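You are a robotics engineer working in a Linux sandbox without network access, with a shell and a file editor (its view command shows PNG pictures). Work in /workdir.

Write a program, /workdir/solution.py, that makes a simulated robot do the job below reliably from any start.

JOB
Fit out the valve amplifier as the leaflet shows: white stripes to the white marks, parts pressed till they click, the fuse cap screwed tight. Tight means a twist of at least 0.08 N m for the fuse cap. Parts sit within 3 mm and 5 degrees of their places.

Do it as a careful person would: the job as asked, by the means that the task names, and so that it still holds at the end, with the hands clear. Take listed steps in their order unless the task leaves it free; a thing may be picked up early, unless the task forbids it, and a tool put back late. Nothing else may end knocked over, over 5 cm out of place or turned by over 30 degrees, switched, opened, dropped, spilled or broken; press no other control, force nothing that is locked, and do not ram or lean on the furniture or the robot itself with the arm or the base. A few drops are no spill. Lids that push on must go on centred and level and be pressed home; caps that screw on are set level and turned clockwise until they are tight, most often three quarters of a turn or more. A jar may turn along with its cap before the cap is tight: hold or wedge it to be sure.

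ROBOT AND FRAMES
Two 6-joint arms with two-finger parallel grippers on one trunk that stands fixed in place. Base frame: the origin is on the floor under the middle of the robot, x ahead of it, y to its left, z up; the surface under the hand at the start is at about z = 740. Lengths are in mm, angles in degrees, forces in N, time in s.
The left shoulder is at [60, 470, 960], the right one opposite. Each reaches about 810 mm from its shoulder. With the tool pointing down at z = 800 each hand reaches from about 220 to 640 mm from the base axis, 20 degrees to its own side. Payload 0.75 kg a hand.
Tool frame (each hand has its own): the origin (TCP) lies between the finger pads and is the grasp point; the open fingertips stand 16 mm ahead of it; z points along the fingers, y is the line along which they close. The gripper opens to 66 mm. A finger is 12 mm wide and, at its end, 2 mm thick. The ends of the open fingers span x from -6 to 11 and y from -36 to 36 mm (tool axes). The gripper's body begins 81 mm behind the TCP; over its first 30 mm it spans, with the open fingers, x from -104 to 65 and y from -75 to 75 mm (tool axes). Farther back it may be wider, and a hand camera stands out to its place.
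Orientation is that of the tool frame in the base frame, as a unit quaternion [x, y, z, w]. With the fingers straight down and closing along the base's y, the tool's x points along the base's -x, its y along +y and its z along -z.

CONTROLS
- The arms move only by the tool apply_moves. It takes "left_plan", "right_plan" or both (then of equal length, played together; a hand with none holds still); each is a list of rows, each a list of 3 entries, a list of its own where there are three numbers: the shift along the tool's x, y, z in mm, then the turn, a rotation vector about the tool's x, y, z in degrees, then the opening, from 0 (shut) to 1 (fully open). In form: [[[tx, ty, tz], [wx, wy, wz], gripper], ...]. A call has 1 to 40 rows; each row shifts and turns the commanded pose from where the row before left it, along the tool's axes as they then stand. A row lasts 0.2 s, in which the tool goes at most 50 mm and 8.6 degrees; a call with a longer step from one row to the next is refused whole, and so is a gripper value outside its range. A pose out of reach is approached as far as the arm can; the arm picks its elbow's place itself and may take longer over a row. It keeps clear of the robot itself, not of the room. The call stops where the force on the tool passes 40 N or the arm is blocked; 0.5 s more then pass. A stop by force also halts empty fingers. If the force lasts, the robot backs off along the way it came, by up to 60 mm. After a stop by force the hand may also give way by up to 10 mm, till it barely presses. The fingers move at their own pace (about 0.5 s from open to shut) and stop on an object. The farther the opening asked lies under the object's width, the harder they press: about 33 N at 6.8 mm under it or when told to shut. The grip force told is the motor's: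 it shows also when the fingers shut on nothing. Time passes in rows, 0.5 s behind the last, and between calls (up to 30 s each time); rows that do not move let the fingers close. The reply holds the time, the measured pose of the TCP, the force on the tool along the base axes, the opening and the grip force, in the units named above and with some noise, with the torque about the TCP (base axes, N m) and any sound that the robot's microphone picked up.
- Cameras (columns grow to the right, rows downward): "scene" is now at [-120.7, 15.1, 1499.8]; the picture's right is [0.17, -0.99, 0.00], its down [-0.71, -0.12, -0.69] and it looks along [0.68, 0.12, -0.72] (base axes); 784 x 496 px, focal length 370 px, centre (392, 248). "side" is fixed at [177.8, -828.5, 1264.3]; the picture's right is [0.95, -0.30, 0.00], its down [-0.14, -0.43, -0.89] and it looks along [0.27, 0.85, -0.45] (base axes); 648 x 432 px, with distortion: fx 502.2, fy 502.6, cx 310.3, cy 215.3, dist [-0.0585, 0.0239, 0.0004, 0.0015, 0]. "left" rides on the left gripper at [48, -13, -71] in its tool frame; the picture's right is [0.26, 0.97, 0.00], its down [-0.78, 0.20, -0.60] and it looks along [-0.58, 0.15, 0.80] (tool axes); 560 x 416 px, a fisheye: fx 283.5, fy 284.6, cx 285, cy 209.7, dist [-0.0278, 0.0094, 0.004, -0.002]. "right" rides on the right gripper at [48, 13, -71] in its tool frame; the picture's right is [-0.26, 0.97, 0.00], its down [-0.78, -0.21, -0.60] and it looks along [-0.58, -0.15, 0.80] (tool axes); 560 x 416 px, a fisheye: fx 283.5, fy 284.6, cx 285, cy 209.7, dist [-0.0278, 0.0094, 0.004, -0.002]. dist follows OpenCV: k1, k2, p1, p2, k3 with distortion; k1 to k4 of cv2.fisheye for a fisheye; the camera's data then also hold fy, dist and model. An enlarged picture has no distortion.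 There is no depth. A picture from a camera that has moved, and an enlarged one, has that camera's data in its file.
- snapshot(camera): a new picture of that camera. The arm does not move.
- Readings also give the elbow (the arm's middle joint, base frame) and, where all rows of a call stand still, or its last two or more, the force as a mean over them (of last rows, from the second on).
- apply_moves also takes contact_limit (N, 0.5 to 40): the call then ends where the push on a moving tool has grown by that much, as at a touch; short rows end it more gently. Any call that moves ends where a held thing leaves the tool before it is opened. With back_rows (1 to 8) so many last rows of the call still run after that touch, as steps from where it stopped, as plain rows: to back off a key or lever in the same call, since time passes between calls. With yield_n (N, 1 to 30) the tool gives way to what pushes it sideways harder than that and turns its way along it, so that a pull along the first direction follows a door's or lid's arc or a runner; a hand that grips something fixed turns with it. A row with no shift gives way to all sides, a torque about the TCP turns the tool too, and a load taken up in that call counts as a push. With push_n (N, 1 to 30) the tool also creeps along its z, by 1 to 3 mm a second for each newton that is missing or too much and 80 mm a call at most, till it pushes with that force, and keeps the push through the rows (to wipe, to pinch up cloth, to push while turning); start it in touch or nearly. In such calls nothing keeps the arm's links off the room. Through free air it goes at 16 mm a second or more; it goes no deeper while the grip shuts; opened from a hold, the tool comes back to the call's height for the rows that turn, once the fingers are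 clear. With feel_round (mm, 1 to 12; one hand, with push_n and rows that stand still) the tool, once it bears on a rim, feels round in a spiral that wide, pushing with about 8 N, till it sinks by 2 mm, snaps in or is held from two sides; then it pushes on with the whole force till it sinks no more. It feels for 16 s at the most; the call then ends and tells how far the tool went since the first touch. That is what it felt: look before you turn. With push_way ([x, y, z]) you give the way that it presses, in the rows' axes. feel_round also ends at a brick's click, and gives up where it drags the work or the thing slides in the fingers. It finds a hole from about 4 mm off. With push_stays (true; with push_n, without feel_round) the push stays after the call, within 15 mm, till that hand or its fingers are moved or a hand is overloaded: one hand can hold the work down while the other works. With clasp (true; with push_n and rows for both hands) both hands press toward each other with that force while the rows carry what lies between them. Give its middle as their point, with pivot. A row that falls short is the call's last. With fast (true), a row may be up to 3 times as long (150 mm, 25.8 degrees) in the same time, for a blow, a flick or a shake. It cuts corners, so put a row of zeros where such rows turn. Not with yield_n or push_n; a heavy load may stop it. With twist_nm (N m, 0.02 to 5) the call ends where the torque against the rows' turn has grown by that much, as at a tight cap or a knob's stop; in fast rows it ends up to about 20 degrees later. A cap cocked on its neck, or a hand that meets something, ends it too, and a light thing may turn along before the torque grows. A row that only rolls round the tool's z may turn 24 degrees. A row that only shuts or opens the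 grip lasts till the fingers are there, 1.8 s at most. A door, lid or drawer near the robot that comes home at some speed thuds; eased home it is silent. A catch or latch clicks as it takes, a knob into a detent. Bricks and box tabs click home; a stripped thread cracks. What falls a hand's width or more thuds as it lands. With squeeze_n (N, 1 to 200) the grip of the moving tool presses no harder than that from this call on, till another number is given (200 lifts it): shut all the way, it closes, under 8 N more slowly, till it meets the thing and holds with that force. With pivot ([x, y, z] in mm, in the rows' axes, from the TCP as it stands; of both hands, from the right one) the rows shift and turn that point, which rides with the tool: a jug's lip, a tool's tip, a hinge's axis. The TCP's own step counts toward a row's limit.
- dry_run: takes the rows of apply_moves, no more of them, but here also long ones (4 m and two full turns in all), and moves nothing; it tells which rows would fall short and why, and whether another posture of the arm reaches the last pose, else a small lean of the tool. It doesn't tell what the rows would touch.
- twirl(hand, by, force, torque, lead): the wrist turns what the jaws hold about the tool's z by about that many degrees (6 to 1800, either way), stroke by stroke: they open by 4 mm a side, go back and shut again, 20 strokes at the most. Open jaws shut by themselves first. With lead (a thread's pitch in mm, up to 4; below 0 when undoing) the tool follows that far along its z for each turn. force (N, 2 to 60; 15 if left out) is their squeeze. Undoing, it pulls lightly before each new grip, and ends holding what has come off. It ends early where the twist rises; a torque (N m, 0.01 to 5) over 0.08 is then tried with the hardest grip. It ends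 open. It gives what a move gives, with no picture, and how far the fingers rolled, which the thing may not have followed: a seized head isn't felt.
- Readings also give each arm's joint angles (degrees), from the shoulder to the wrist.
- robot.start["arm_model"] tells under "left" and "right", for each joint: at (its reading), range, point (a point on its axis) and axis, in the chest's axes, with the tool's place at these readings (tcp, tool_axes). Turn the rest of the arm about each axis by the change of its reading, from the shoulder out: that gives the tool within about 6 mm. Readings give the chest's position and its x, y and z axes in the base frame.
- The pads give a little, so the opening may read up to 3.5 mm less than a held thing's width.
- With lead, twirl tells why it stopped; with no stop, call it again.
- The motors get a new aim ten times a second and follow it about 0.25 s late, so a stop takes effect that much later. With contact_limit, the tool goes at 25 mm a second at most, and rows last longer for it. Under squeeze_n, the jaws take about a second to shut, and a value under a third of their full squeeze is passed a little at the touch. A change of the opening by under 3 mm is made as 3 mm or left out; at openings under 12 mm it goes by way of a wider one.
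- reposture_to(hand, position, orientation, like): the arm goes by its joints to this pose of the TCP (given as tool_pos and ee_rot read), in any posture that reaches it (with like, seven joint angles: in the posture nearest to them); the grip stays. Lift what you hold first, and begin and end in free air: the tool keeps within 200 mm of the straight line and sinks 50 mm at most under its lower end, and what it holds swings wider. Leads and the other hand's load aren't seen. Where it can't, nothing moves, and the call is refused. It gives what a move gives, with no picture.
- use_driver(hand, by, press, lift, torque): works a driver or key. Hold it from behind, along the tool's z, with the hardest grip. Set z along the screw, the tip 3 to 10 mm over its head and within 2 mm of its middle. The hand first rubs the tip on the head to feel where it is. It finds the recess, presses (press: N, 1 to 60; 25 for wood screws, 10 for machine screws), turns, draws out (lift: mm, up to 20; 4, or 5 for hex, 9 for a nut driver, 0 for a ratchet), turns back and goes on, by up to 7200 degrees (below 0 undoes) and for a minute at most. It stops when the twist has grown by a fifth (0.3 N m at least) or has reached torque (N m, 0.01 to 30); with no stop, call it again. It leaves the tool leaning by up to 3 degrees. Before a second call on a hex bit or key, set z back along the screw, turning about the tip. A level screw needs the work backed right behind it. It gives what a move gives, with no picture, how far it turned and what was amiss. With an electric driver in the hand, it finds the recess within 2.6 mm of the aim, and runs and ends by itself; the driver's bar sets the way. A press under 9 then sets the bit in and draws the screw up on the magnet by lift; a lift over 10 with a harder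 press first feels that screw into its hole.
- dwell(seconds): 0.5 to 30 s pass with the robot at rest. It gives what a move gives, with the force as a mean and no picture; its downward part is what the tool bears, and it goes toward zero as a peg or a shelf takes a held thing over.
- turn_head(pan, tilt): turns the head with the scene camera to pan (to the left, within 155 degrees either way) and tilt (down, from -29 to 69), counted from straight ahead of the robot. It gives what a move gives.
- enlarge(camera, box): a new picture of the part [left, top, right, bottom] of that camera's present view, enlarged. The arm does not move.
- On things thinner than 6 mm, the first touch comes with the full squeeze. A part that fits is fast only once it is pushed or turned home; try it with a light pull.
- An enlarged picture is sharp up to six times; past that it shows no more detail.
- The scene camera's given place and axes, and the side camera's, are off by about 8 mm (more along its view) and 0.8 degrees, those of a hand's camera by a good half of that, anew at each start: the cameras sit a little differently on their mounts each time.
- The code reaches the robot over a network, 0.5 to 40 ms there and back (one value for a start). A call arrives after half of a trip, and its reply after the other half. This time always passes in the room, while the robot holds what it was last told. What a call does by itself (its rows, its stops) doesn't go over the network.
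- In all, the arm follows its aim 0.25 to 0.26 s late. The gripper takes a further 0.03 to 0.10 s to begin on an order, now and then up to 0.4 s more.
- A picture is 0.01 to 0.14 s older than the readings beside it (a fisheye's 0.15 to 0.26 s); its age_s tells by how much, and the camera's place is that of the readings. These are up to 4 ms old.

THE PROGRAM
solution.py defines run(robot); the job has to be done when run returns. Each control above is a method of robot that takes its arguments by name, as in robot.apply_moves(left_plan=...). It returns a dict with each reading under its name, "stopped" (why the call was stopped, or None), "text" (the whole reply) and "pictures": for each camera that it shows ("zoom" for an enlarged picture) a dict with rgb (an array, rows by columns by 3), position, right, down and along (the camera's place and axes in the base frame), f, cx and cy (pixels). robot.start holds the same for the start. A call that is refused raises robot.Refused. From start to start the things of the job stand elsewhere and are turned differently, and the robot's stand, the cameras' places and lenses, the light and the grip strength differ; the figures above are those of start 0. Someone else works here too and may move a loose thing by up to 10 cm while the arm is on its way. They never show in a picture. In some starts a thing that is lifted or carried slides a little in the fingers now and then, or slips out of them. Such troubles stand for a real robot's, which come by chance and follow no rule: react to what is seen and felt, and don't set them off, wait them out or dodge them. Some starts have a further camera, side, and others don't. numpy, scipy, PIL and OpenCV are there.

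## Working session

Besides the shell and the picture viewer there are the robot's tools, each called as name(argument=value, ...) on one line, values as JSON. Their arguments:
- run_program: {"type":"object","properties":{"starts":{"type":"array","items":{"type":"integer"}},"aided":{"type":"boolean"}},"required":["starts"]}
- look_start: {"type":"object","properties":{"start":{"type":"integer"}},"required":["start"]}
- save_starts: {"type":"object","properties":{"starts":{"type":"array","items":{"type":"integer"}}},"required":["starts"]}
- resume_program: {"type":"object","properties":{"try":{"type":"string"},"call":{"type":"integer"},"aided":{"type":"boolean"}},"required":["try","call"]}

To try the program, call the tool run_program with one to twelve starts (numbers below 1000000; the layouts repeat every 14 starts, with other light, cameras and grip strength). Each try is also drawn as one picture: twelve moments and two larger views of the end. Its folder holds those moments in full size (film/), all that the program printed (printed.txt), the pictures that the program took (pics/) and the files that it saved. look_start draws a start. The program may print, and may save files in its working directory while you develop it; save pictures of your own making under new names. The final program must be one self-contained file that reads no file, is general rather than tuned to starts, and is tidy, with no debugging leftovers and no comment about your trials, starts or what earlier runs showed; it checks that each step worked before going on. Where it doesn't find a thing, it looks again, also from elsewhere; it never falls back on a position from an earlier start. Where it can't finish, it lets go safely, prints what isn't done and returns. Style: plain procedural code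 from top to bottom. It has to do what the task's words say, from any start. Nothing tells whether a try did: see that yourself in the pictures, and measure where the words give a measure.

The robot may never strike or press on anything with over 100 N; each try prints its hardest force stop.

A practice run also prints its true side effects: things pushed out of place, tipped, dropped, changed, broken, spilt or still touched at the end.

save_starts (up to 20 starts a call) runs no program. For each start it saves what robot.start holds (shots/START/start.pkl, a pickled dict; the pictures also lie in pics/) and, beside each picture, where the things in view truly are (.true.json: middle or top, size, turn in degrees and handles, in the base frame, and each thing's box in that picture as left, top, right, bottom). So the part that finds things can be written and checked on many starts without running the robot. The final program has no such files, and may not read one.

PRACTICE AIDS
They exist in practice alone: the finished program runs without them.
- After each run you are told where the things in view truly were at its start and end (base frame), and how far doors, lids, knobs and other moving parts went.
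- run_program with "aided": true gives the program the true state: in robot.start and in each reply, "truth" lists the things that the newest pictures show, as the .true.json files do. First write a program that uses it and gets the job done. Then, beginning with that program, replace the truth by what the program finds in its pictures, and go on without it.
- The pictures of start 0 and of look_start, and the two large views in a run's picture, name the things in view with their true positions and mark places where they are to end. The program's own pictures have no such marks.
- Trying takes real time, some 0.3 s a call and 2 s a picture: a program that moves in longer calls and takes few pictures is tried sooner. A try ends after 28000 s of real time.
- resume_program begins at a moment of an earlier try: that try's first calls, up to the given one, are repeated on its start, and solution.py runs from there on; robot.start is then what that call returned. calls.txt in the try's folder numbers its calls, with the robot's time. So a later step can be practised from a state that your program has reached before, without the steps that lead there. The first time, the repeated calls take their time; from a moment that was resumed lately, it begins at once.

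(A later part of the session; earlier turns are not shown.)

```bash
cd /workdir; cat src/45_look.py src/50_find.py
```

```text
# ---------------------------------------------------------------------------------------------
# Looking, and calibrating the arms and cameras on the chassis and the fingers
# ---------------------------------------------------------------------------------------------
def told_pose(picture):
    u, _, vt = np.linalg.svd(np.column_stack([picture["right"], picture["down"], picture["along"]]))
    return frame(picture["position"], u @ vt)


def camera_pose(camera):
    return state.head if camera == "scene" else tool(camera) @ arms[camera].mount


def hand_solids(hand, T, width):
    return placed(T, PALM[hand] + finger_solids(width))


def look(camera, points):
    """An enlarged picture that takes in the points."""
    lens = state.lenses[camera]
    q = carry(inv(camera_pose(camera)), points)
    if camera == "scene":
        flat = q[:, :2] / np.maximum(q[:, 2:], 1)
    else:
        off_axis = np.arctan2(norm(q[:, :2], axis=1), q[:, 2])[:, None]
        flat = unit(q[:, :2]) * off_axis * (1 + lens["dist"][0] * off_axis ** 2)
    size = np.array(lens["rgb"].shape[1::-1])
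    pixels = np.clip(flat * lens["f"] + [lens["cx"], lens["cy"]], 0, size)
    shape = size if camera == "scene" else np.array([400, 400])
    half = shape / 2 * np.clip((np.ptp(pixels, axis=0) / shape).max(), 1 / 6, 1)
    middle = np.clip((pixels.min(0) + pixels.max(0)) / 2, half, size - half)
    box = np.round(np.r_[middle - half, middle + half]).astype(int).tolist()
    picture = state.robot.enlarge(camera=camera, box=box)["pictures"]["zoom"]
    view = view_of({**picture, "rgb": np.float32(picture["rgb"] * state.gains[camera])}, camera_pose(camera))
    for hand, arm in arms.items():
        solids = hand_solids(hand, tool(hand), arm.width)
        view.covers += solids[-4:] if hand == camera else solids + forearm_solids(hand, joints(hand))
    view.robot = list(view.covers)
    return view


def forearm_solids(hand, q):
    frames = links(hand, q)
    return placed(frames[2] @ ry(90), [FOREARM_SOLID]) + placed(frames[1], [UPPER_ARM_SOLID])


FOREARM_SOLID, UPPER_ARM_SOLID = drum(38, -30, FOREARM + 30), drum(45, 0, UPPER_ARM)


def ball(centre, radius):
    return centre + radius * np.vstack([np.eye(3), -np.eye(3)])


def camera_sighting(view, outline, T, slide, swing, tries):
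    """The camera's pose in the frame of a known thing that is about at T, with weights for it."""
    scale = np.array([slide] * 3 + [swing] * 3)
    found = fit([view], outline, T, freedom(view.camera, scale[:3], scale[3:]), tries)
    again = fit([view], outline, found.pose, freedom(view.camera, 3 * scale[:3], 3 * scale[3:]), 0)
    doubt = again.spread * np.outer(3 * scale, 3 * scale) + np.diag([0.3] * 3 + [0.08] * 3) ** 2
    return Record(camera=inv(again.pose) @ view.camera, score=again.score, support=again.support,
                  weights=np.linalg.cholesky(np.linalg.inv(doubt)).T)


def table_colour(view, chassis):
    """The colour of the bare table in a view of the chassis: a grey half as bright as the sockets' white tops."""
    tops = carry(chassis, np.vstack([ring_points(r - 3, h, 12, (x, y)) for x, y, r, h, _ in SOCKETS]))
    white = np.percentile(sample(view.rgb, project(view, tops)), 70, axis=0)
    shades = view.rgb[::6, ::6].reshape(-1, 3) / white + 0.001
    greys = shades[(shades.max(1) < 1.3 * shades.min(1)) & (np.abs(shades[:, 1] - 0.52) < 0.17)]
    return 0.52 * white * np.median(np.vstack([greys / greys[:, 1:2], np.ones(3)]), 0)


def solve_calibration():
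    """The joints' offsets, the cameras' mounts and the chassis' place that agree best with the sightings."""
    spread = np.r_[np.tile([1.2, 1, 1, 3, 2.5, 2.5, 0.06, 3.5, 3.5, 6, 0.45, 0.45, 0.45], 2), 30, 30, 5]

    def unpack(x):
        x = x * spread
        mounts = {hand: MOUNT[hand] @ turned(x[13 * i + 10:13 * i + 13], x[13 * i + 7:13 * i + 10])
                  for i, hand in enumerate(HANDS)}
        return dict(zip(HANDS, (x[:7], x[13:20]))), mounts, state.first_chassis @ turned([0, 0, x[28]], [*x[26:28], 0])

    def misfit(x):
        offsets, mounts, chassis = unpack(x)
        rows = [x]
        for hand, motors, seen in state.sightings:
            camera = mounts[hand]
            if motors is not None:
                camera = inv(chassis) @ forward(hand, true_joints(hand, motors, offsets[hand])) @ camera
            miss = inv(seen.camera) @ camera
            rows.append(seen.weights @ np.r_[miss[:3, 3], turn_of(miss)])
        return np.concatenate(rows)

    result = least_squares(misfit, state.calibration, loss="soft_l1", f_scale=2, ftol=1e-4)
    state.calibration = result.x
    offsets, mounts, world.chassis = unpack(result.x)
    for hand, arm in arms.items():
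        arm.offsets, arm.mount = offsets[hand], mounts[hand]
    return norm(result.fun[len(spread):].reshape(-1, 6), axis=1)


# ---------------------------------------------------------------------------------------------
# Finding the parts
# ---------------------------------------------------------------------------------------------
def plan_view(views, low, high, parts=(), scale=4 / 3):
    """Pictures taken from one place, joined and redrawn as a camera there sees the table that looks straight down;
    low and high are the corners (x, y) and scale the pixels to a millimetre. Known things are covered up."""
    eye = views[0].camera[:3, 3]
    size = np.round((np.array(high) - low) * scale).astype(int)
    picture = {"f": scale * (eye[2] - LYING), "cx": (eye[0] - low[0]) * scale, "cy": (high[1] - eye[1]) * scale}
    grid = np.stack(np.meshgrid(low[0] + (np.arange(size[0]) + 0.5) / scale,
                                high[1] - (np.arange(size[1]) + 0.5) / scale, [LYING]), -1)[:, :, 0]
    total, weights = np.zeros(grid.shape, np.float32), np.zeros(grid.shape[:2], np.float32)
    for view in views:
        pixels = project(view, grid)
        weight = np.clip(np.minimum(pixels, view.size - pixels).min(-1) / 20, 1e-4, 1)
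        total += sample(view.raw, pixels) * weight[..., None]
        weights += weight
    plan = view_of({**picture, "rgb": total / weights[..., None]}, frame(eye) @ rx(180))
    body, *features = chassis_solids()
    plan.free, plan.covers = (weights > 0.05).astype(np.float32), [body]
    cover_up(plan, views[0].robot + features + bodies(parts))
    return plan


def cover_up(plan, solids, left=0):
    """Leave the solids' places in a plan view out of the search: wholly, or with some left, for edges only."""
    covered = np.zeros(plan.free.shape, np.uint8)
    for solid in solids:
        if (solid.points[:, 2] < plan.camera[2, 3] - 20).all():
            corners = cv2.convexHull(np.round(project(plan, solid.points)).astype(np.int32))
            cv2.fillConvexPoly(covered, corners, 1)
            cv2.polylines(covered, [corners], True, 1, 4)
    plan.free[covered > 0] *= left


def soft(value, zero, one):
    return np.clip((value - zero) / (one - zero), 0, 1)


def disc(radius):
    return cv2.getStructuringElement(cv2.MORPH_ELLIPSE, (2 * radius + 1, 2 * radius + 1))


def colours(view):
    """For each colour that the parts have, how much (0 to 1) each pixel is of it."""
    if "colours" not in view.maps:
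        r, g, b = np.log(view.rgb + 8).transpose(2, 0, 1)
        light = view.rgb.mean(2) / TABLE_GREY
        green, blue = soft(g - np.maximum(r, b), 0.06, 0.17), soft(b - np.maximum(r, g), 0.25, 0.5)
        plain = soft(np.maximum(np.maximum(r, g), b) - np.minimum(np.minimum(r, g), b), 0.45, 0.28)
        grey = plain * (1 - green)
        smooth = cv2.GaussianBlur(g, (0, 0), 2)
        shaded = soft(np.hypot(*np.gradient(smooth)), 0.002, 0.007)
        view.maps["colours"] = {
            "blue": blue, "yellow": soft(np.minimum(r, g) - b, 0.6, 0.9) * soft(r - g, 0.55, 0.4),
            "rust": soft(r - g, 0.35, 0.6) * soft(g - b, 0, 0.18), "dark": soft(light, 0.75, 0.5) * grey,
            "grey": grey * soft(light, 0.3, 0.5), "glass": plain * soft(light, 1.15, 0.85) * soft(light, 0.25, 0.4),
            "shaded": cv2.blur(shaded, (5, 5)), "pale": grey * soft(light, 1.2, 1.45), "green": green}
    return view.maps["colours"]


def paint_points(kind, T, eye):
    """For each of the part's colours, points in its middle that should show it."""
    across = unit(np.cross(T[:3, 2], eye - T[:3, 3]))
    return [(colour, np.array([T[:3, 3] + z * T[:3, 2] + s * half * across
                               for z in np.linspace(z0, z1, 5) for s in (-1, 0, 1)]))
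            for colour, z0, z1, half in kind.paint]


def paint_score(plan, kind, T):
    score = 1
    for colour, points in paint_points(kind, T, plan.camera[:3, 3]):
        pixels = project(plan, points)
        seen = inside(plan, pixels) & (sample(plan.free, pixels) > 0.1)
        score *= 0.1 + 0.9 * (sample(colours(plan)[colour], pixels) @ seen) / max(seen.sum(), 5)
    return score ** (1 / len(kind.paint))


def resting(kind, stance, x, y, yaw):
    """The pose of a part on a mat whose middle is over x, y."""
    if stance == "lying":
        return shift(x, y, MAT + 0.95 * kind.radius) @ rz(yaw) @ ry(90) @ shift(z=-kind.height / 2)
    T = shift(x, y, MAT + 1.15 * kind.pins) @ rz(yaw)
    return flipped(kind, T) if stance == "inverted" else T


def flipped(kind, T):
    return T @ shift(z=kind.height) @ ry(180)


def yaws_of(kind, stance):
    """The turns about the vertical in which a part at rest looks different."""
    if stance == "lying" or kind is COVER:
        return range(0, 180 if kind in (COVER, SCREEN, FUSE) else 360, 10)
    return range(0, 360, 20) if kind in KNOBS and stance == "standing" else [0]


def slid_sum(layers, cells, weights, rows, columns, border):
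    """The weighted sum of the layers' values at the cells, for every shift in rows and columns."""
    total = np.zeros((len(rows), len(columns)), np.float32)
    for layer, (i, j), weight in zip(layers, np.clip(cells, -border, border) + border, weights):
        total += weight * layer[rows[0] + j:rows[-1] + 1 + j, columns[0] + i:columns[-1] + 1 + i]
    return total


def rough_places(plan, kind, stance, count, cell=4, border=60):
    """The likeliest poses of a part in a plan view, by sliding its outline and colours over it."""
    eye = plan.camera[:3, 3]
    shrink = lambda image: np.pad(cv2.blur(image, (cell, cell))[cell // 2::cell, cell // 2::cell], border)
    free = shrink(np.floor(plan.free))
    edges = np.pad(edge_maps(plan, cell), [(0, 0)] + [(border - 1, border - 1)] * 2) * free + 0.1 * (1 - free)
    paints = {colour: shrink(colours(plan)[colour] * np.ceil(plan.free)) for colour, *_ in kind.paint}
    height, width = np.array(edges.shape[1:]) - 2 * border
    blocks = lambda n: np.array_split(np.arange(n), int(n * cell / max(0.22 * plan.f, 55)) + 1)
    yaws = yaws_of(kind, stance)
    score = np.zeros((len(yaws), height, width), np.float32)
    whole = Record(**{**vars(plan), "free": None, "covers": [], "size": plan.size + 2000, "centre": plan.centre + 1000})
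    level = carry(resting(kind, stance, 0, 0, 0), Z * kind.height / 2)[2]
    for rows, columns in itertools.product(blocks(height), blocks(width)):
        pixel = np.array([columns.mean(), rows.mean()]) * cell + cell // 2
        around = np.s_[rows[0] + border - 15:rows[-1] + border + 15, columns[0] + border - 15:columns[-1] + border + 15]
        if any((layer[around] > 0.4).sum() < 3 for layer in paints.values()):
            continue
        for k, yaw in enumerate(yaws):
            T = resting(kind, stance, *on_level(plan, pixel, level)[:2], yaw)
            to_cells = lambda pixels: np.round((pixels - pixel) / cell).astype(int)
            traced = trace(whole, kind.outline, T, np.zeros((1, 6)))
            edge = slid_sum([edges[i] for i in edge_layers(traced)], to_cells(traced.pixels - 1000),
                            traced.weight / traced.weight.sum(), rows, columns, border)
            for colour, points in paint_points(kind, T, eye):
                edge = edge * (0.1 + slid_sum([paints[colour]] * 15, to_cells(project(plan, points)), [0.06] * 15,
                                              rows, columns, border)) ** (1 / len(kind.paint))
            score[k, rows[0]:rows[-1] + 1, columns[0]:columns[-1] + 1] = edge
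    places = []
    for _ in range(count):
        k, j, i = np.unravel_index(score.argmax(), score.shape)
        if score[k, j, i] > 0.02:
            x, y, _ = on_level(plan, np.array([i, j]) * cell + cell // 2, level)
            places.append(resting(kind, stance, x, y, yaws[k]))
        alike = np.arange(k - 3, k + 4) % len(yaws) if kind in LONG + [COVER] else slice(None)
        score[alike, max(j - 4, 0):j + 5, max(i - 4, 0):i + 5] = -1
    return places


def middle_of(kind, T):
    return carry(T, Z * kind.height / 2)


def leeway(kind, stance, T, slide, rise, swing=7):
    """How a part at rest may differ from the pose T."""
    middle = middle_of(kind, T)
    if stance == "lying":
        return freedom(frame(middle) @ rz(heading(T[:3, 2])), (slide, slide, rise), (0, 6, swing))
    lean = 5 if kind.pins else 2 if kind is COVER else 0.7
    return freedom(frame(middle), (slide, slide, rise), (lean, lean, swing * (len(yaws_of(kind, stance)) > 1)))


def floor_under(point):
    return MAT if any((np.abs(carry(inv(T), point)[:2]) < (160, 140)).all() for T in world.trays) else TABLE


def on_deck(kind, T):
    return (np.abs(carry(inv(world.chassis), middle_of(kind, T))[:2]) < (148, 98)).all()


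def matched(view, kind, stance, T, tries=0, slide=4, rise=None):
    """The part as it fits a view near T, with scores of 0 to 1 for its edges alone and with its colours."""
    found = fit([view], kind.outline, T, leeway(kind, stance, T, slide, rise or 1.2 + 1.3 * (stance == "lying")), tries)
    whole = kind.outline(carry(inv(found.pose), view.camera[:3, 3]))[:, 9].sum()
    edges = min(found.score, found.support / (0.6 * whole))
    return Record(kind=kind, stance=stance, pose=found.pose, edges=edges, score=edges * paint_score(view, kind, found.pose))


def on_its_floor(plan, kind, T):
    """The pose T, which is meant for a mat, moved along the line of sight to what the part rests on."""
    ray = middle_of(kind, T) - plan.camera[:3, 3]
    high, low = (shift(*ray * (floor - MAT) / ray[2]) @ T for floor in (DECK, floor_under(middle_of(kind, T))))
    return high if on_deck(kind, high) else low


def solids_of(part):
    return placed(part.pose, part.kind.solids)


def bodies(parts):
    return [solids_of(part)[0] for part in parts]


def overlaps(part, solids):
    axis = carry(part.pose, np.outer(np.linspace(0.15, 0.85, 6) * part.kind.height, Z))
    return any(depth_outside(solid, axis).min() < 0.3 * part.kind.radius for solid in solids)


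def near_stand(kind, T):
    return norm(world.stands[kind is FUSE][:, :2] - T[:2, 3], axis=1).min() < 4 + kind.radius


def candidates(plan, kind, stances, count):
    """Parts of a kind that the plan view may show."""
    found = []
    for stance in stances:
        places = [on_its_floor(plan, kind, T) for T in rough_places(plan, kind, stance, count)]
        if stance == "standing" and kind.pins:
            places = [T for T in places if near_stand(kind, T)]
        quick = sorted([(matched(plan, kind, stance, T), T) for T in places], key=lambda pair: -pair[0].score)
        found += [part for part, _ in quick]
        found += [matched(plan, kind, stance, T, 4) for part, T in quick[:count // 2] if part.score > 0.1]
    return found


def likeliest(found, wanted, others):
    """The best candidates, so many of each kind, that overlap neither each other, nor some other parts, nor the
    chassis. One counts for less where a hand has failed to find its like."""
    taken, wanted, kept = chassis_solids() + bodies(others), list(wanted), []
    failures = lambda part: sum(other.kind is part.kind and overlaps(part, bodies([other])) for other in world.refuted)
    found = [Record(**{**vars(part), "score": part.score * 0.55 ** failures(part)}) for part in found]
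    for part in sorted(found, key=lambda part: -part.score):
        if part.kind in wanted and part.score > 0.2 and not overlaps(part, taken + bodies(kept)):
            wanted.remove(part.kind)
            kept.append(part)
    return kept


def is_clear(part):
    """Whether a part's score is one that chance doesn't give."""
    return part.score > (0.38 if part.kind in LONG else 0.55) or part.edges > 0.7 and part.score > 0.35


def patches(mask):
    """The pixels of a mask's largest patches, the largest first."""
    _, labels, sizes, _ = cv2.connectedComponentsWithStats(mask.astype(np.uint8))
    return [np.argwhere(labels == 1 + i)[:, ::-1] for i in np.argsort(-sizes[1:, 4])[:6]]


def squared(points):
    """The four poses of the level rectangle round some points."""
    (x, y), _, turn = cv2.minAreaRect(points[:, :2].astype(np.float32))
    return [shift(x, y, points[0, 2]) @ rz(turn + quarter) for quarter in (0, 90, 180, 270)]


def find_trays(plan):
    """The two trays and their ring stands."""
    mat = cv2.morphologyEx((colours(plan)["green"] > 0.5).astype(np.uint8), cv2.MORPH_OPEN, disc(9))
    mat = cv2.morphologyEx(mat, cv2.MORPH_CLOSE, disc(16))
    left = np.arange(len(mat))[:, None] < project(plan, world.chassis[:3, 3])[1]
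    trays = []
    for half, stands, guesses in ((left, STANDS, world.trays[:1]), (~left, FUSE_STAND, world.trays[1:])):
        guesses += [T for patch in patches(mat * half)[:1] for T in squared(on_level(plan, patch[::7], MAT))]
        if not guesses:
            raise Trouble("a tray is not in view")
        edges = tray_edges(stands)
        found = [fit([plan], lambda eye: edges, T, freedom(T, (6, 6, 0), (0, 0, 2))) for T in guesses]
        trays.append(max(found, key=lambda f: f.support).pose)
    world.trays, world.stands, world.tray_solids = trays, [], []
    for T, stands in zip(trays, (STANDS, FUSE_STAND)):
        world.stands.append(carry(T, [(x, y, 0) for x, y, *_ in stands]))
        solids = placed(T, TRAY_SOLIDS + [drum(r, 0, h, (x, y)) for x, y, r, _, h in stands])
        world.tray_solids += solids
        cover_up(plan, solids[1:5] + solids[5:] * (stands is STANDS), 0.4)


def bench():
    """The span (in y) of the table that the trays and what lies between them take up."""
    edges = np.vstack([carry(T, TRAY_SOLIDS[0].points) for T in world.trays])[:, 1]
    return edges.min(), edges.max()


def find_leaflet(plan):
    """The leaflet, which stands at the back of the table."""
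    pale = cv2.erode(cv2.morphologyEx(colours(plan)["pale"], cv2.MORPH_CLOSE, disc(2)), disc(4))
    pages = [on_level(plan, patch[::5], TABLE) for patch in patches(pale > 0.5) if len(patch) > 900]
    pages, world.backdrop = [page for page in pages if page[:, 0].min() > 680], []
    if pages:
        paper = np.vstack(pages)
        world.backdrop = [hull(np.vstack([paper + offset for offset in ([-6, 0, 0], [150, 0, 0], [150, 0, 300], [54, 0, 300])]))]
        cover_up(plan, [hull(np.vstack([paper + 15 * X, paper + [150, 0, 1]]))])


def find_parts(plan, wanted, former=()):
    """The loose parts (so many of each kind) in a plan view: first those that show clearly in their usual stances,
    then the best of the rest, in any stance or as they were seen before."""
    parts, wanted, doubtful = [], list(wanted), []
    for kind in [kind for kind in SEARCH_ORDER if kind in wanted]:
        found = candidates(plan, kind, STANCES[kind][0], 6 + 3 * wanted.count(kind))
        if kind is FUSE:        # it hardly shows, but its stand does
            found = [matched(plan, FUSE, "standing", resting(FUSE, "standing", *world.stands[1][0, :2], 0), 0, 1)]
            found[0].score += 0.45 * inside(plan, project(plan, found[0].pose[:3, 3]))
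        doubtful += found
        for part in filter(is_clear, likeliest(found, wanted, parts)):
            cover_up(plan, bodies([part]))
            wanted.remove(kind)
            parts.append(part)
    for kind in set(wanted):
        doubtful += candidates(plan, kind, sum(STANCES[kind], []), 9)
    low, high = bench()
    doubtful = [part for part in doubtful if low - 20 < middle_of(part.kind, part.pose)[1] < high + 20]
    doubtful += [Record(**{**vars(part), "score": 0.33}) for part in former]
    return parts + likeliest(doubtful, wanted, parts)
```

```bash
cd /workdir; cat src/55_room.py src/60_plan.py
```

```text
# ---------------------------------------------------------------------------------------------
# Keeping clear. What is on the table is a map of heights, also kept grown by several margins.
# ---------------------------------------------------------------------------------------------
MAP_CORNER, MAP_SIZE = np.array([100, -700]), np.array([850, 1450])
MARGINS = (0, 1, 2, 3, 5, 8, 12, 20)
PALM_POINTS = {hand: np.vstack([skin(hull(s.points + 5 * np.sign(s.points - s.middle)), 20) for s in PALM[hand]])
               for hand in HANDS}
FINGER_POINTS = np.array([(x, y, z) for z in (16.5, 13, 9, 4, -2, -9, -17, -26, -36, -48, -60)
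                          for sizes in [[np.interp(-z, -FINGER[:, 0], column) for column in FINGER.T]]
                          for x in np.linspace(*sizes[1:3], 3) for y in sizes[3:]])
HOME = {hand: posture(hand, shift(270, -SIDE[hand] * 500, 1030) @ rz(SIDE[hand] * 10) @ DOWN) for hand in HANDS}


def chassis_solids():
    return placed(world.chassis, CHASSIS_SOLIDS + [solid for part in world.fitted for solid in solids_of(part)])


def map_room(*left_out):
    """Draw the maps of heights anew, without some loose parts."""
    top = np.full(MAP_SIZE, TABLE, np.float32)
    loose = [solid for part in world.loose if part not in left_out for solid in solids_of(part)]
    for solid in chassis_solids() + world.tray_solids + world.backdrop + loose:
        low, high = (np.clip(corner[:2] - MAP_CORNER + extra, 0, MAP_SIZE).astype(int)
                     for corner, extra in ((solid.points.min(0), 0), (solid.points.max(0), 2)))
        x, y = (np.arange(low[i], high[i]) + MAP_CORNER[i] for i in (0, 1))
        a, b, c, d = solid.planes.T
        c = np.where(np.abs(c) < 1e-6, 1e-6, c)
        levels = -(x[:, None, None] * a + y[:, None] * b + d) / c
        above, below = levels[..., c > 0].min(-1), levels[..., c < 0].max(-1)
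        patch = top[low[0]:high[0], low[1]:high[1]]
        patch[:] = np.maximum(patch, np.where(above >= below, above, 0))
    world.heights = [top]
    for margin in range(1, MARGINS[-1] + 1):
        top = cv2.dilate(top, disc(1) if margin % 2 else np.ones((3, 3), np.uint8)) + np.float32(0.4)
        world.heights += [top] if margin in MARGINS else []


def clearance(points):
    """For each set of points, the widest margin that it keeps, or minus how deep it sinks in."""
    cells = np.clip(np.round(points[..., :2] - MAP_CORNER).astype(int), 0, MAP_SIZE - 1)
    cells, z = cells[..., 0] * MAP_SIZE[1] + cells[..., 1], points[..., 2]
    room = np.minimum((z - world.heights[0].ravel()[cells]).min(-1), 0)
    for margin, heights in zip(MARGINS[1:], world.heights[1:]):
        free = room >= 0
        room[free] = np.where((z[free] > heights.ravel()[cells[free]]).all(-1), margin, room[free])
    return room


def crowding(room):
    """The cost of so small a clearance."""
    return np.interp(room, [-12, -4, 0, 1, 2, 3, 5, 8], [60, 16, 5, 3, 1.8, 1, 0.3, 0])


def hand_points(hand, width):
    finger = FINGER_POINTS + [0, width / 2, 0]
    return np.vstack([finger, finger * [1, -1, 1], PALM_POINTS[hand]])


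def arm_points(hand, q, width, load=None):
    """Points of the hand, of what it holds and round the forearm."""
    frames = links(hand, q)
    held = [carry(frames[-1] @ load.pose, load.kind.points)] if load else []
    return np.vstack([carry(frames[-1], hand_points(hand, width)), *held, carry(frames[2] @ ry(90), FOREARM_POINTS)])


FOREARM_POINTS = np.vstack([ring_points(42, z, 8) for z in range(0, 340, 30)])


def arm_solids(hand, q, width, load=None):
    T = forward(hand, q)
    return hand_solids(hand, T, width) + forearm_solids(hand, q) + (placed(T, solids_of(load)) if load else [])


def way_is_free(hand, corners, width, load, others):
    """Whether the arm keeps clear of the table's things, the trunk and some other solids along the way."""
    path = np.vstack([corners[0], paced(hand, corners, 20, 5)])
    points = np.array([arm_points(hand, q, width, load) for q in path])
    travelled = np.r_[0, np.cumsum(norm(np.diff(points[:, :len(FINGER_POINTS)], axis=0), axis=2).max(1))]
    away = np.array([travelled, travelled[-1] - travelled])
    for kept, wanted in ((clearance(points), 20), (gap(points[:, ::2], others), 35)):
        if (kept < np.minimum((kept[[0, -1], None] + 0.1 * away - 4).min(0), wanted)).any():
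            return False
    ahead = points[:, :-len(FOREARM_POINTS), 0].min(1)
    return ahead.min() > min(60, ahead[0] - 5, ahead[-1] - 5)


def raised(hand, q, height):
    """The posture with the tool so much higher, and nearer to the shoulder if need be."""
    T = shift(z=height) @ forward(hand, q)
    inward = unit((SHOULDER[hand] - T[:3, 3]) * [1, 1, 0])
    found = posture(hand, np.array([shift(*inward * d) @ T for d in range(0, 100, 10)]))
    return next((p for p in found if np.abs(p - q).max() < 70), q)


def travel(hand, goal, rest=1):
    """Take the arm to a posture by a free way."""
    if np.isnan(goal).any():
        raise Trouble("a place is out of reach")
    start, arm, other = joints(hand), arms[hand], arms[OTHER[hand]]
    others = arm_solids(OTHER[hand], joints(OTHER[hand]), other.width, other.load)
    ways = [[raised(hand, start, a), raised(hand, goal, b)] for a, b in
            ((0, 0), (50, 0), (0, 50), (60, 60), (120, 50), (50, 120), (130, 130), (200, 200))]
    ways += [[raised(hand, start, a), HOME[hand], raised(hand, goal, a)] for a in (0, 70, 150)]
    chance = np.random.default_rng(0)
    for height in np.tile([0, 70, 140], 25):
        via = (start + goal) / 2 + chance.normal(size=6) * [25, 20, 20, 35, 20, 50]
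        via = np.clip(via, LOWEST + [9, 9, 30, 9, 14, 9], HIGHEST - 9)
        ways.append([raised(hand, start, height), via, raised(hand, goal, height)])
    for way in ways:
        if way_is_free(hand, [start, *way, goal], arm.width, arm.load, others):
            return follow({hand: paced(hand, [start, *way, goal])}, rest)
    raise Trouble("there is no free way for the arm")


def park(*hands):
    for hand in hands:
        if np.abs(joints(hand) - HOME[hand]).max() > 5:
            travel(hand, HOME[hand])


def withdraw(hand, height=40):
    """Take the hand straight up, or else back, as far as it reaches."""
    T = tool(hand)
    for goal in (shift(z=height) @ T, shift(z=height / 2) @ T @ shift(z=-height / 2), T @ shift(z=-height)):
        if np.abs(posture(hand, goal, 1) - joints(hand)).max() < 50:
            return straight(hand, goal, 10, 0)


# ---------------------------------------------------------------------------------------------
# Choosing grasps. A grasp is the tool's pose in a part's frame, with the pads on the part's axis
# at some height, tilted from "straight down the axis" about the line along which they close.
# ---------------------------------------------------------------------------------------------
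# For each kind: the height of the grasp that fits it, those that leave room for that grasp, and others.
GRIPS = {LARGE: (62, (36, 30, 11), (44, 53, 62)), BROWN: (57, (32, 27, 11), (41, 50, 60)),
         SMALL: (45, (18, 13, 8), (25, 33, 42)), CAPACITOR: (47, (20, 13), (28, 37, 46)),
         SCREEN: (62, (38, 33, 43), (22, 54)), GREY_KNOB: (12.5, (5,), ()), BLACK_KNOB: (12.5, (5,), ()),
         CAP: (15, (7,), ()), FUSE: (31, (10, 5), (16,)), COVER: (40, (), ())}
SPINS = {COVER: (0, 180), **{kind: range(0, 360, 30) for kind in (CAPACITOR, SCREEN, CAP, FUSE)}}


def width_at(kind, height):
    return 2 * np.interp(height, *np.array(kind.profile).T[::-1])


def grasps(heights, tilts, turns, depths=(8,)):
    """Rows of height, tilt, turn and depth (of the part's axis along the tool's z), and their poses."""
    poses = (np.array([shift(z=h) for h in heights])[:, None, None, None]
             @ np.array([rz(turn) for turn in turns])[:, None]
             @ np.array([ry(tilt) @ DOWN for tilt in tilts])[:, None, None]
             @ np.array([shift(-PAD[0], 0, -depth) for depth in depths]))
    return np.array(list(itertools.product(heights, tilts, turns, depths)), float), poses.reshape(-1, 4, 4)


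def pose_costs(hand, poses, width, ways):
    """The cost of working at each of the tool's poses, which it comes to and leaves by the ways (shifts)."""
    q = posture(hand, poses)
    cost = strain(q)
    for way in ways:
        far = posture(hand, way(poses), 2)
        cost[~(np.abs(far - q).max(-1) < 60)] = np.inf
    able = np.isfinite(cost)
    if able.any():
        cost[able] += crowding(clearance(carry(poses[able], hand_points(hand, width))))
    return cost


def best_pose(hand, poses, extra, width, ways):
    """The index and the cost of the cheapest of the poses, each of which costs so much extra."""
    least = extra + strain(posture(hand, poses))
    order, best = np.argsort(least)[:(least < 40).sum()], (0, np.inf)
    for first in range(0, len(order), 400):
        batch = order[first:first + 400]
        if least[batch[0]] >= best[1]:
            break
        cost = extra[batch] + pose_costs(hand, poses[batch], width, ways)
        best = min(best, (batch[cost.argmin()], cost.min()), key=lambda pair: pair[1])
    return best


def lifted(height):
    return lambda poses: shift(z=height) @ poses


def backed(distance):
    return lambda poses: poses @ shift(z=-distance)


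def seat_costs(hand, job, holds):
    """The cost of fitting a job's part with each of the grasps."""
    width = width_at(job.kind, GRIPS[job.kind][0]) + 7
    tilt = atan2(holds[:, 2, 0], -holds[:, 2, 2])
    cost = pose_costs(hand, world.chassis @ job.pose @ holds, width, [lifted(job.rims[0] + 25)])
    return cost + (tilt / 18) ** 2 + np.maximum(tilt, 0) / 10 + np.where(np.abs(tilt) > 56, np.inf, 0)


def seat_grasps(hand, job):
    """The grasps with which a hand can fit a job's part, and their costs, cheapest first."""
    _, holds = grasps([GRIPS[job.kind][0]], range(-48, 49, 6), (90, 270) if job.kind is COVER else range(0, 360, 15))
    cost = seat_costs(hand, job, holds)
    order = np.argsort(cost)[:(cost < 15).sum()]
    return holds[order], cost[order]


def spun(kind, holds):
    """For each grasp, all that are as good as it on a part that looks the same when turned."""
    return np.array([rz(spin) for spin in SPINS.get(kind, [0])]) @ holds[:, None]


def cheapest(options):
    return min((option for option in options if option.cost < 40), key=lambda option: option.cost, default=None)


def pick_options(hand, part, holds, extra, width, aside=0, **more):
    """The best of the grasps (which cost so much extra and lie so far aside) with the fingers opened more and less."""
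    poses, options = part.pose @ holds, []
    extra = extra + np.nan_to_num(np.abs(posture(hand, poses) - joints(hand)).max(-1)) / 250
    for room in (12, 7) if len(holds) else ():
        opening = min(width + room, OPENING)
        tight = np.interp(room / 2 - np.abs(aside), (-2.5, 0.5, 3.5, 6), (7, 2.5, 0.7, 0))
        i, cost = best_pose(hand, poses, extra + tight, opening, [backed(25), lifted(30)])
        options.append(Record(hand=hand, part=part, hold=holds[i], cost=cost, opening=opening, width=width, **more))
    return options


def leaning(kind, holds, cost):
    """The grasps, and for the cover, which tips into line as the fingers shut, those that lean sideways."""
    leans = np.array([0, -6, 6, -12, 12] if kind is COVER else [0])
    tips = np.array([shift(*PAD) @ rx(lean) @ shift(*-PAD) for lean in leans])
    return (holds[:, None] @ tips).reshape(-1, 4, 4), (cost[:, None] + np.abs(leans) / 3).ravel()


def picks_to_fit(hand, part, seats):
    """Picks of a standing part with the grasps (and their costs) by which the hand can fit it."""
    holds, cost = spun(part.kind, seats[0][:80]), seats[1][:80]
    holds, cost = leaning(part.kind, holds.reshape(-1, 4, 4), np.repeat(cost, holds.shape[1]))
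    return pick_options(hand, part, holds, cost, width_at(part.kind, GRIPS[part.kind][0]), fits=True)


def upright(part):
    """Whether a part is one to take from above, as it is to be fitted."""
    return part.kind not in LONG and part.stance == "standing"


def picks_to_move(hand, part):
    """Picks of any part that is only to be set down elsewhere."""
    if not upright(part):
        return picks_across(hand, part, 0)
    height = GRIPS[part.kind][0]
    rows, holds = grasps([height], range(-48, 49, 6), (90, 270) if part.kind is COVER else range(0, 360, 15))
    holds, cost = leaning(part.kind, holds, ((rows[:, 1] + 24) / 18) ** 2)
    return pick_options(hand, part, holds, cost, width_at(part.kind, height), fits=False)


def picks_across(hand, part, again=7):
    """Picks of a part across its body or by its foot; again: the cost of one that leaves no room at its top."""
    up, lying = heading(part.pose[2, :3]), part.stance == "lying"
    tilts = [s * tilt for tilt in (range(140, 181, 10) if part.stance == "inverted" else range(40, 141, 10)) for s in (-1, 1)]
    turns = [up + side + flip for side in range(-51, 52, 3) for flip in (0, 180)] if lying else range(0, 360, 20)
    asides = np.array([0, -3, 3, -6, 6] if lying else [0])
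    nudges = np.array([rz(up) @ shift(y=aside) @ rz(-up) for aside in asides])
    _, low, high = GRIPS[part.kind]
    options = []
    for rank, height in enumerate(low + high):
        rows, holds = grasps([height], tilts, turns, (13, 14.5) if part.kind is FUSE else (6, 10, 13))
        poses = part.pose @ holds
        tilt, slope = np.abs(rows[:, 1]), 90 - acos(np.abs(poses[:, 2, 1]))
        passable = (height in low) & (tilt > 75) & ((tilt < 105) | (part.kind is not SCREEN))
        extra = (((tilt - 95) / 35) ** 2 + (slope / 22) ** 2 + np.interp(rows[:, 3], (6, 10, 13), (0, 0.4, 2))
                 + again * ~passable + 0.3 * rank)
        able = (poses[:, 2, 2] < -0.3) & np.isfinite(strain(posture(hand, poses, 0)))
        options += pick_options(hand, part, (nudges[:, None] @ holds[able]).reshape(-1, 4, 4),
                                np.tile(extra[able], len(asides)), width_at(part.kind, height),
                                np.repeat(asides, able.sum()), fits=False)
    return options


def best_pick(parts, choose, *left_out):
    """The cheapest way to pick up one of the parts; choose(hand, part) tells the ways there are."""
    options = []
    for part in parts:
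        map_room(part, *left_out)
        options += [option for hand in HANDS for option in choose(hand, part)]
    map_room()
    return cheapest(options)


def best_push(hand, part, way):
    """The pose from which shut fingertips best push a lying part sideways by a shift, and its cost."""
    middle, radius = middle_of(part.kind, part.pose), width_at(part.kind, part.kind.height / 2) / 2
    rows = np.array(list(itertools.product((0, 15, 30), range(0, 60, 10), range(0, 360, 30), (-20, 0, 20))))
    poses = np.array([aimed(hand, middle - (radius * cos(rise) + 3) * unit(way) + radius * sin(rise) * Z, *lean)
                      for rise, *lean in rows]) @ shift(*-TIP)
    map_room(part)
    later = pose_costs(hand, shift(*way) @ poses, 0, [lifted(30)])
    later += 3 * crowding(clearance(carry(shift(*way + 3 * Z) @ part.pose, part.kind.points)[None]))
    map_room()
    i, cost = best_pose(hand, poses, later / 2 + rows[:, 0] / 30, 0, [lifted(25), backed(25)])
    return poses[i], cost


def free_rests(kind, stance, keep_off):
    """Poses in which a part can rest on the table or a mat with room round it."""
    low, high = bench()
    places = np.array([shift(x, y, floor_under((x, y, 0)) - MAT) for x in range(290, 640, 25)
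                       for y in np.arange(low + 50, high - 50, 25)])
    rests = (places[:, None] @ np.array([resting(kind, stance, 0, 0, yaw) for yaw in range(0, 360, 30)])).reshape(-1, 4, 4)
    ground = carry(rests, kind.points[::2])
    ground[..., 2] = np.repeat(places[:, 2, 3], 12)[:, None] + MAT + 10
    free = clearance(ground) >= 20
    for solid in keep_off:
        free[free] = gap(ground[free], [solid]) > 15
    return rests[free]


def best_rest(hand, stance, job, keep_off):
    """Where the hand had best set its load down: if for a job, where a hand can pick it up and fit it."""
    load = arms[hand].load
    rests = free_rests(load.kind, stance, keep_off)
    extra = norm(rests[:, :2, 3] - tool(hand)[:2, 3], axis=1) / 200
    if stance == "lying":
        on_table = rests[:, 2, 3] < TABLE + load.kind.radius + 1
        extra += 4 * on_table + np.maximum(norm(rests[:, :2, 3] - SHOULDER[hand][:2], axis=1) - 500, 0) / 30
        slants = np.array([0, 20, 35, 50])        # held by its top, it is let down foot first
        tips = [shift(load.kind.radius, 0, -load.kind.pins / 2) @ ry(-slant) @ shift(-load.kind.radius, 0, load.kind.pins / 2)
                @ rz(spin - heading(load.pose[2, :3])) for slant in slants for spin in (0, 180)]
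        rests, extra = (rests[:, None] @ tips).reshape(-1, 4, 4), (extra[:, None] + np.repeat(slants, 2) / 5).ravel()
    elif job and stance == "standing":
        later = np.full(len(rests), np.inf)
        for taker in HANDS:
            holds, costs = seat_grasps(taker, job)
            spare = grasps(GRIPS[job.kind][:1], range(-48, 1, 6), [90])[1]      # to move it once more
            holds, costs = np.vstack([holds, spare]), np.r_[costs, np.full(len(spare), costs.min(initial=50) + 12)]
            for i in np.unique(holds[:, 2, 0].round(2), return_index=True)[1]:
                cost = pose_costs(taker, rests @ holds[i], min(load.width + 12, OPENING), [backed(25), lifted(30)])
                later = np.minimum(later, cost + costs[i])
        extra += np.minimum(later, 25)
    i, cost = best_pose(hand, rests @ inv(load.pose), extra, min(load.width + 12, OPENING), [lifted(30)])
    if cost > 40:
        raise Trouble(f"there is no place for the {load.kind.name}")
    return rests[i]


ORIENTATIONS = np.array([frame((0, 0, 0), R) for R in Rotation.random(1500, random_state=1).as_matrix()])


def hands_apart(giver, relative, way_in, opening):
    """The least gap between the hands while one comes to a pose in the other's frame and the other backs off."""
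    width = arms[giver].width
    taker = hand_points(OTHER[giver], opening)
    coming = np.array([shift(*way_in * d) @ relative for d in (0, 20, 45)])
    staying = np.array([shift(z=d) @ relative for d in (0, 20, 45)])
    return min(gap(carry(coming, taker), hand_solids(giver, np.eye(4), width)).min(),
               gap(carry(staying, taker), hand_solids(giver, np.eye(4), width + 12)).min())


def meeting(giver, relative, way_in, target):
    """The best pose of the giver's tool for a handover after which the other arm goes to a posture."""
    taker, load = OTHER[giver], arms[giver].load
    middle = middle_of(load.kind, load.pose)
    places = np.array([shift(x, y, z) for x in (330, 420) for y in (-60, 40, 140) for z in (1010, 1090)])
    poses = (places[:, None] @ ORIENTATIONS @ shift(*-middle)).reshape(-1, 4, 4)
    poses = poses[np.isfinite(strain(posture(giver, poses)))]
    cost, close, apart = 0, {}, {}
    for hand, here, off, near in ((giver, poses, poses @ shift(z=-60), joints(giver)),
                                  (taker, poses @ relative, poses @ shift(*way_in * 55) @ relative, target)):
        q, far = close[hand], apart[hand] = posture(hand, here), posture(hand, off)
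        cost = cost + strain(q) + strain(far) + np.nan_to_num((np.abs(q - near) + 3 * np.abs(q - far)).max(-1)) / 120
    for i in np.argsort(cost)[:min(25, (cost < 12).sum())]:
        points = {hand: arm_points(hand, close[hand][i], OPENING, arms[hand].load) for hand in HANDS}
        solids = {hand: arm_solids(hand, close[hand][i], OPENING) + placed(poses[i], solids_of(load)) for hand in HANDS}
        if all(clearance(points[hand][None] - 25 * Z)[0] >= 20 and points[hand][:, 0].min() > 60
               and gap(points[hand], forearm_solids(OTHER[hand], close[OTHER[hand]][i])) > 30
               and way_is_free(hand, [apart[hand][i], HOME[hand]], OPENING, None, solids[OTHER[hand]]) for hand in HANDS):
            return poses[i], cost[i]
    return None, np.inf


def plan_handover(giver, job):
    """The best way to pass the held part into a grasp with which the other hand can fit it."""
    taker, load = OTHER[giver], arms[giver].load
    width = width_at(job.kind, GRIPS[job.kind][0])
    opening, way_in, options, tried = min(width + 14, OPENING), load.pose[:3, 2], [], []
    for hold, seat_cost in zip(*seat_grasps(taker, job)):
        if options and (len(options) > 7 or seat_cost > cheapest(options).cost - 1):
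            break
        if any(np.allclose(hold, variant) for variant in tried):
            continue
        variants = spun(job.kind, hold[None])[0]
        rooms = np.array([hands_apart(giver, load.pose @ variant, way_in, opening) for variant in variants])
        tried += list(variants)
        for i in np.argsort(-rooms)[:min(3, (rooms > 1.5).sum())]:
            pose, cost = meeting(giver, load.pose @ variants[i], way_in, posture(taker, world.chassis @ job.pose @ hold))
            if pose is not None:
                options.append(Record(pose=pose, hold=variants[i], opening=opening, width=width,
                                      cost=seat_cost + cost + crowding(rooms[i])))
    return cheapest(options)
```

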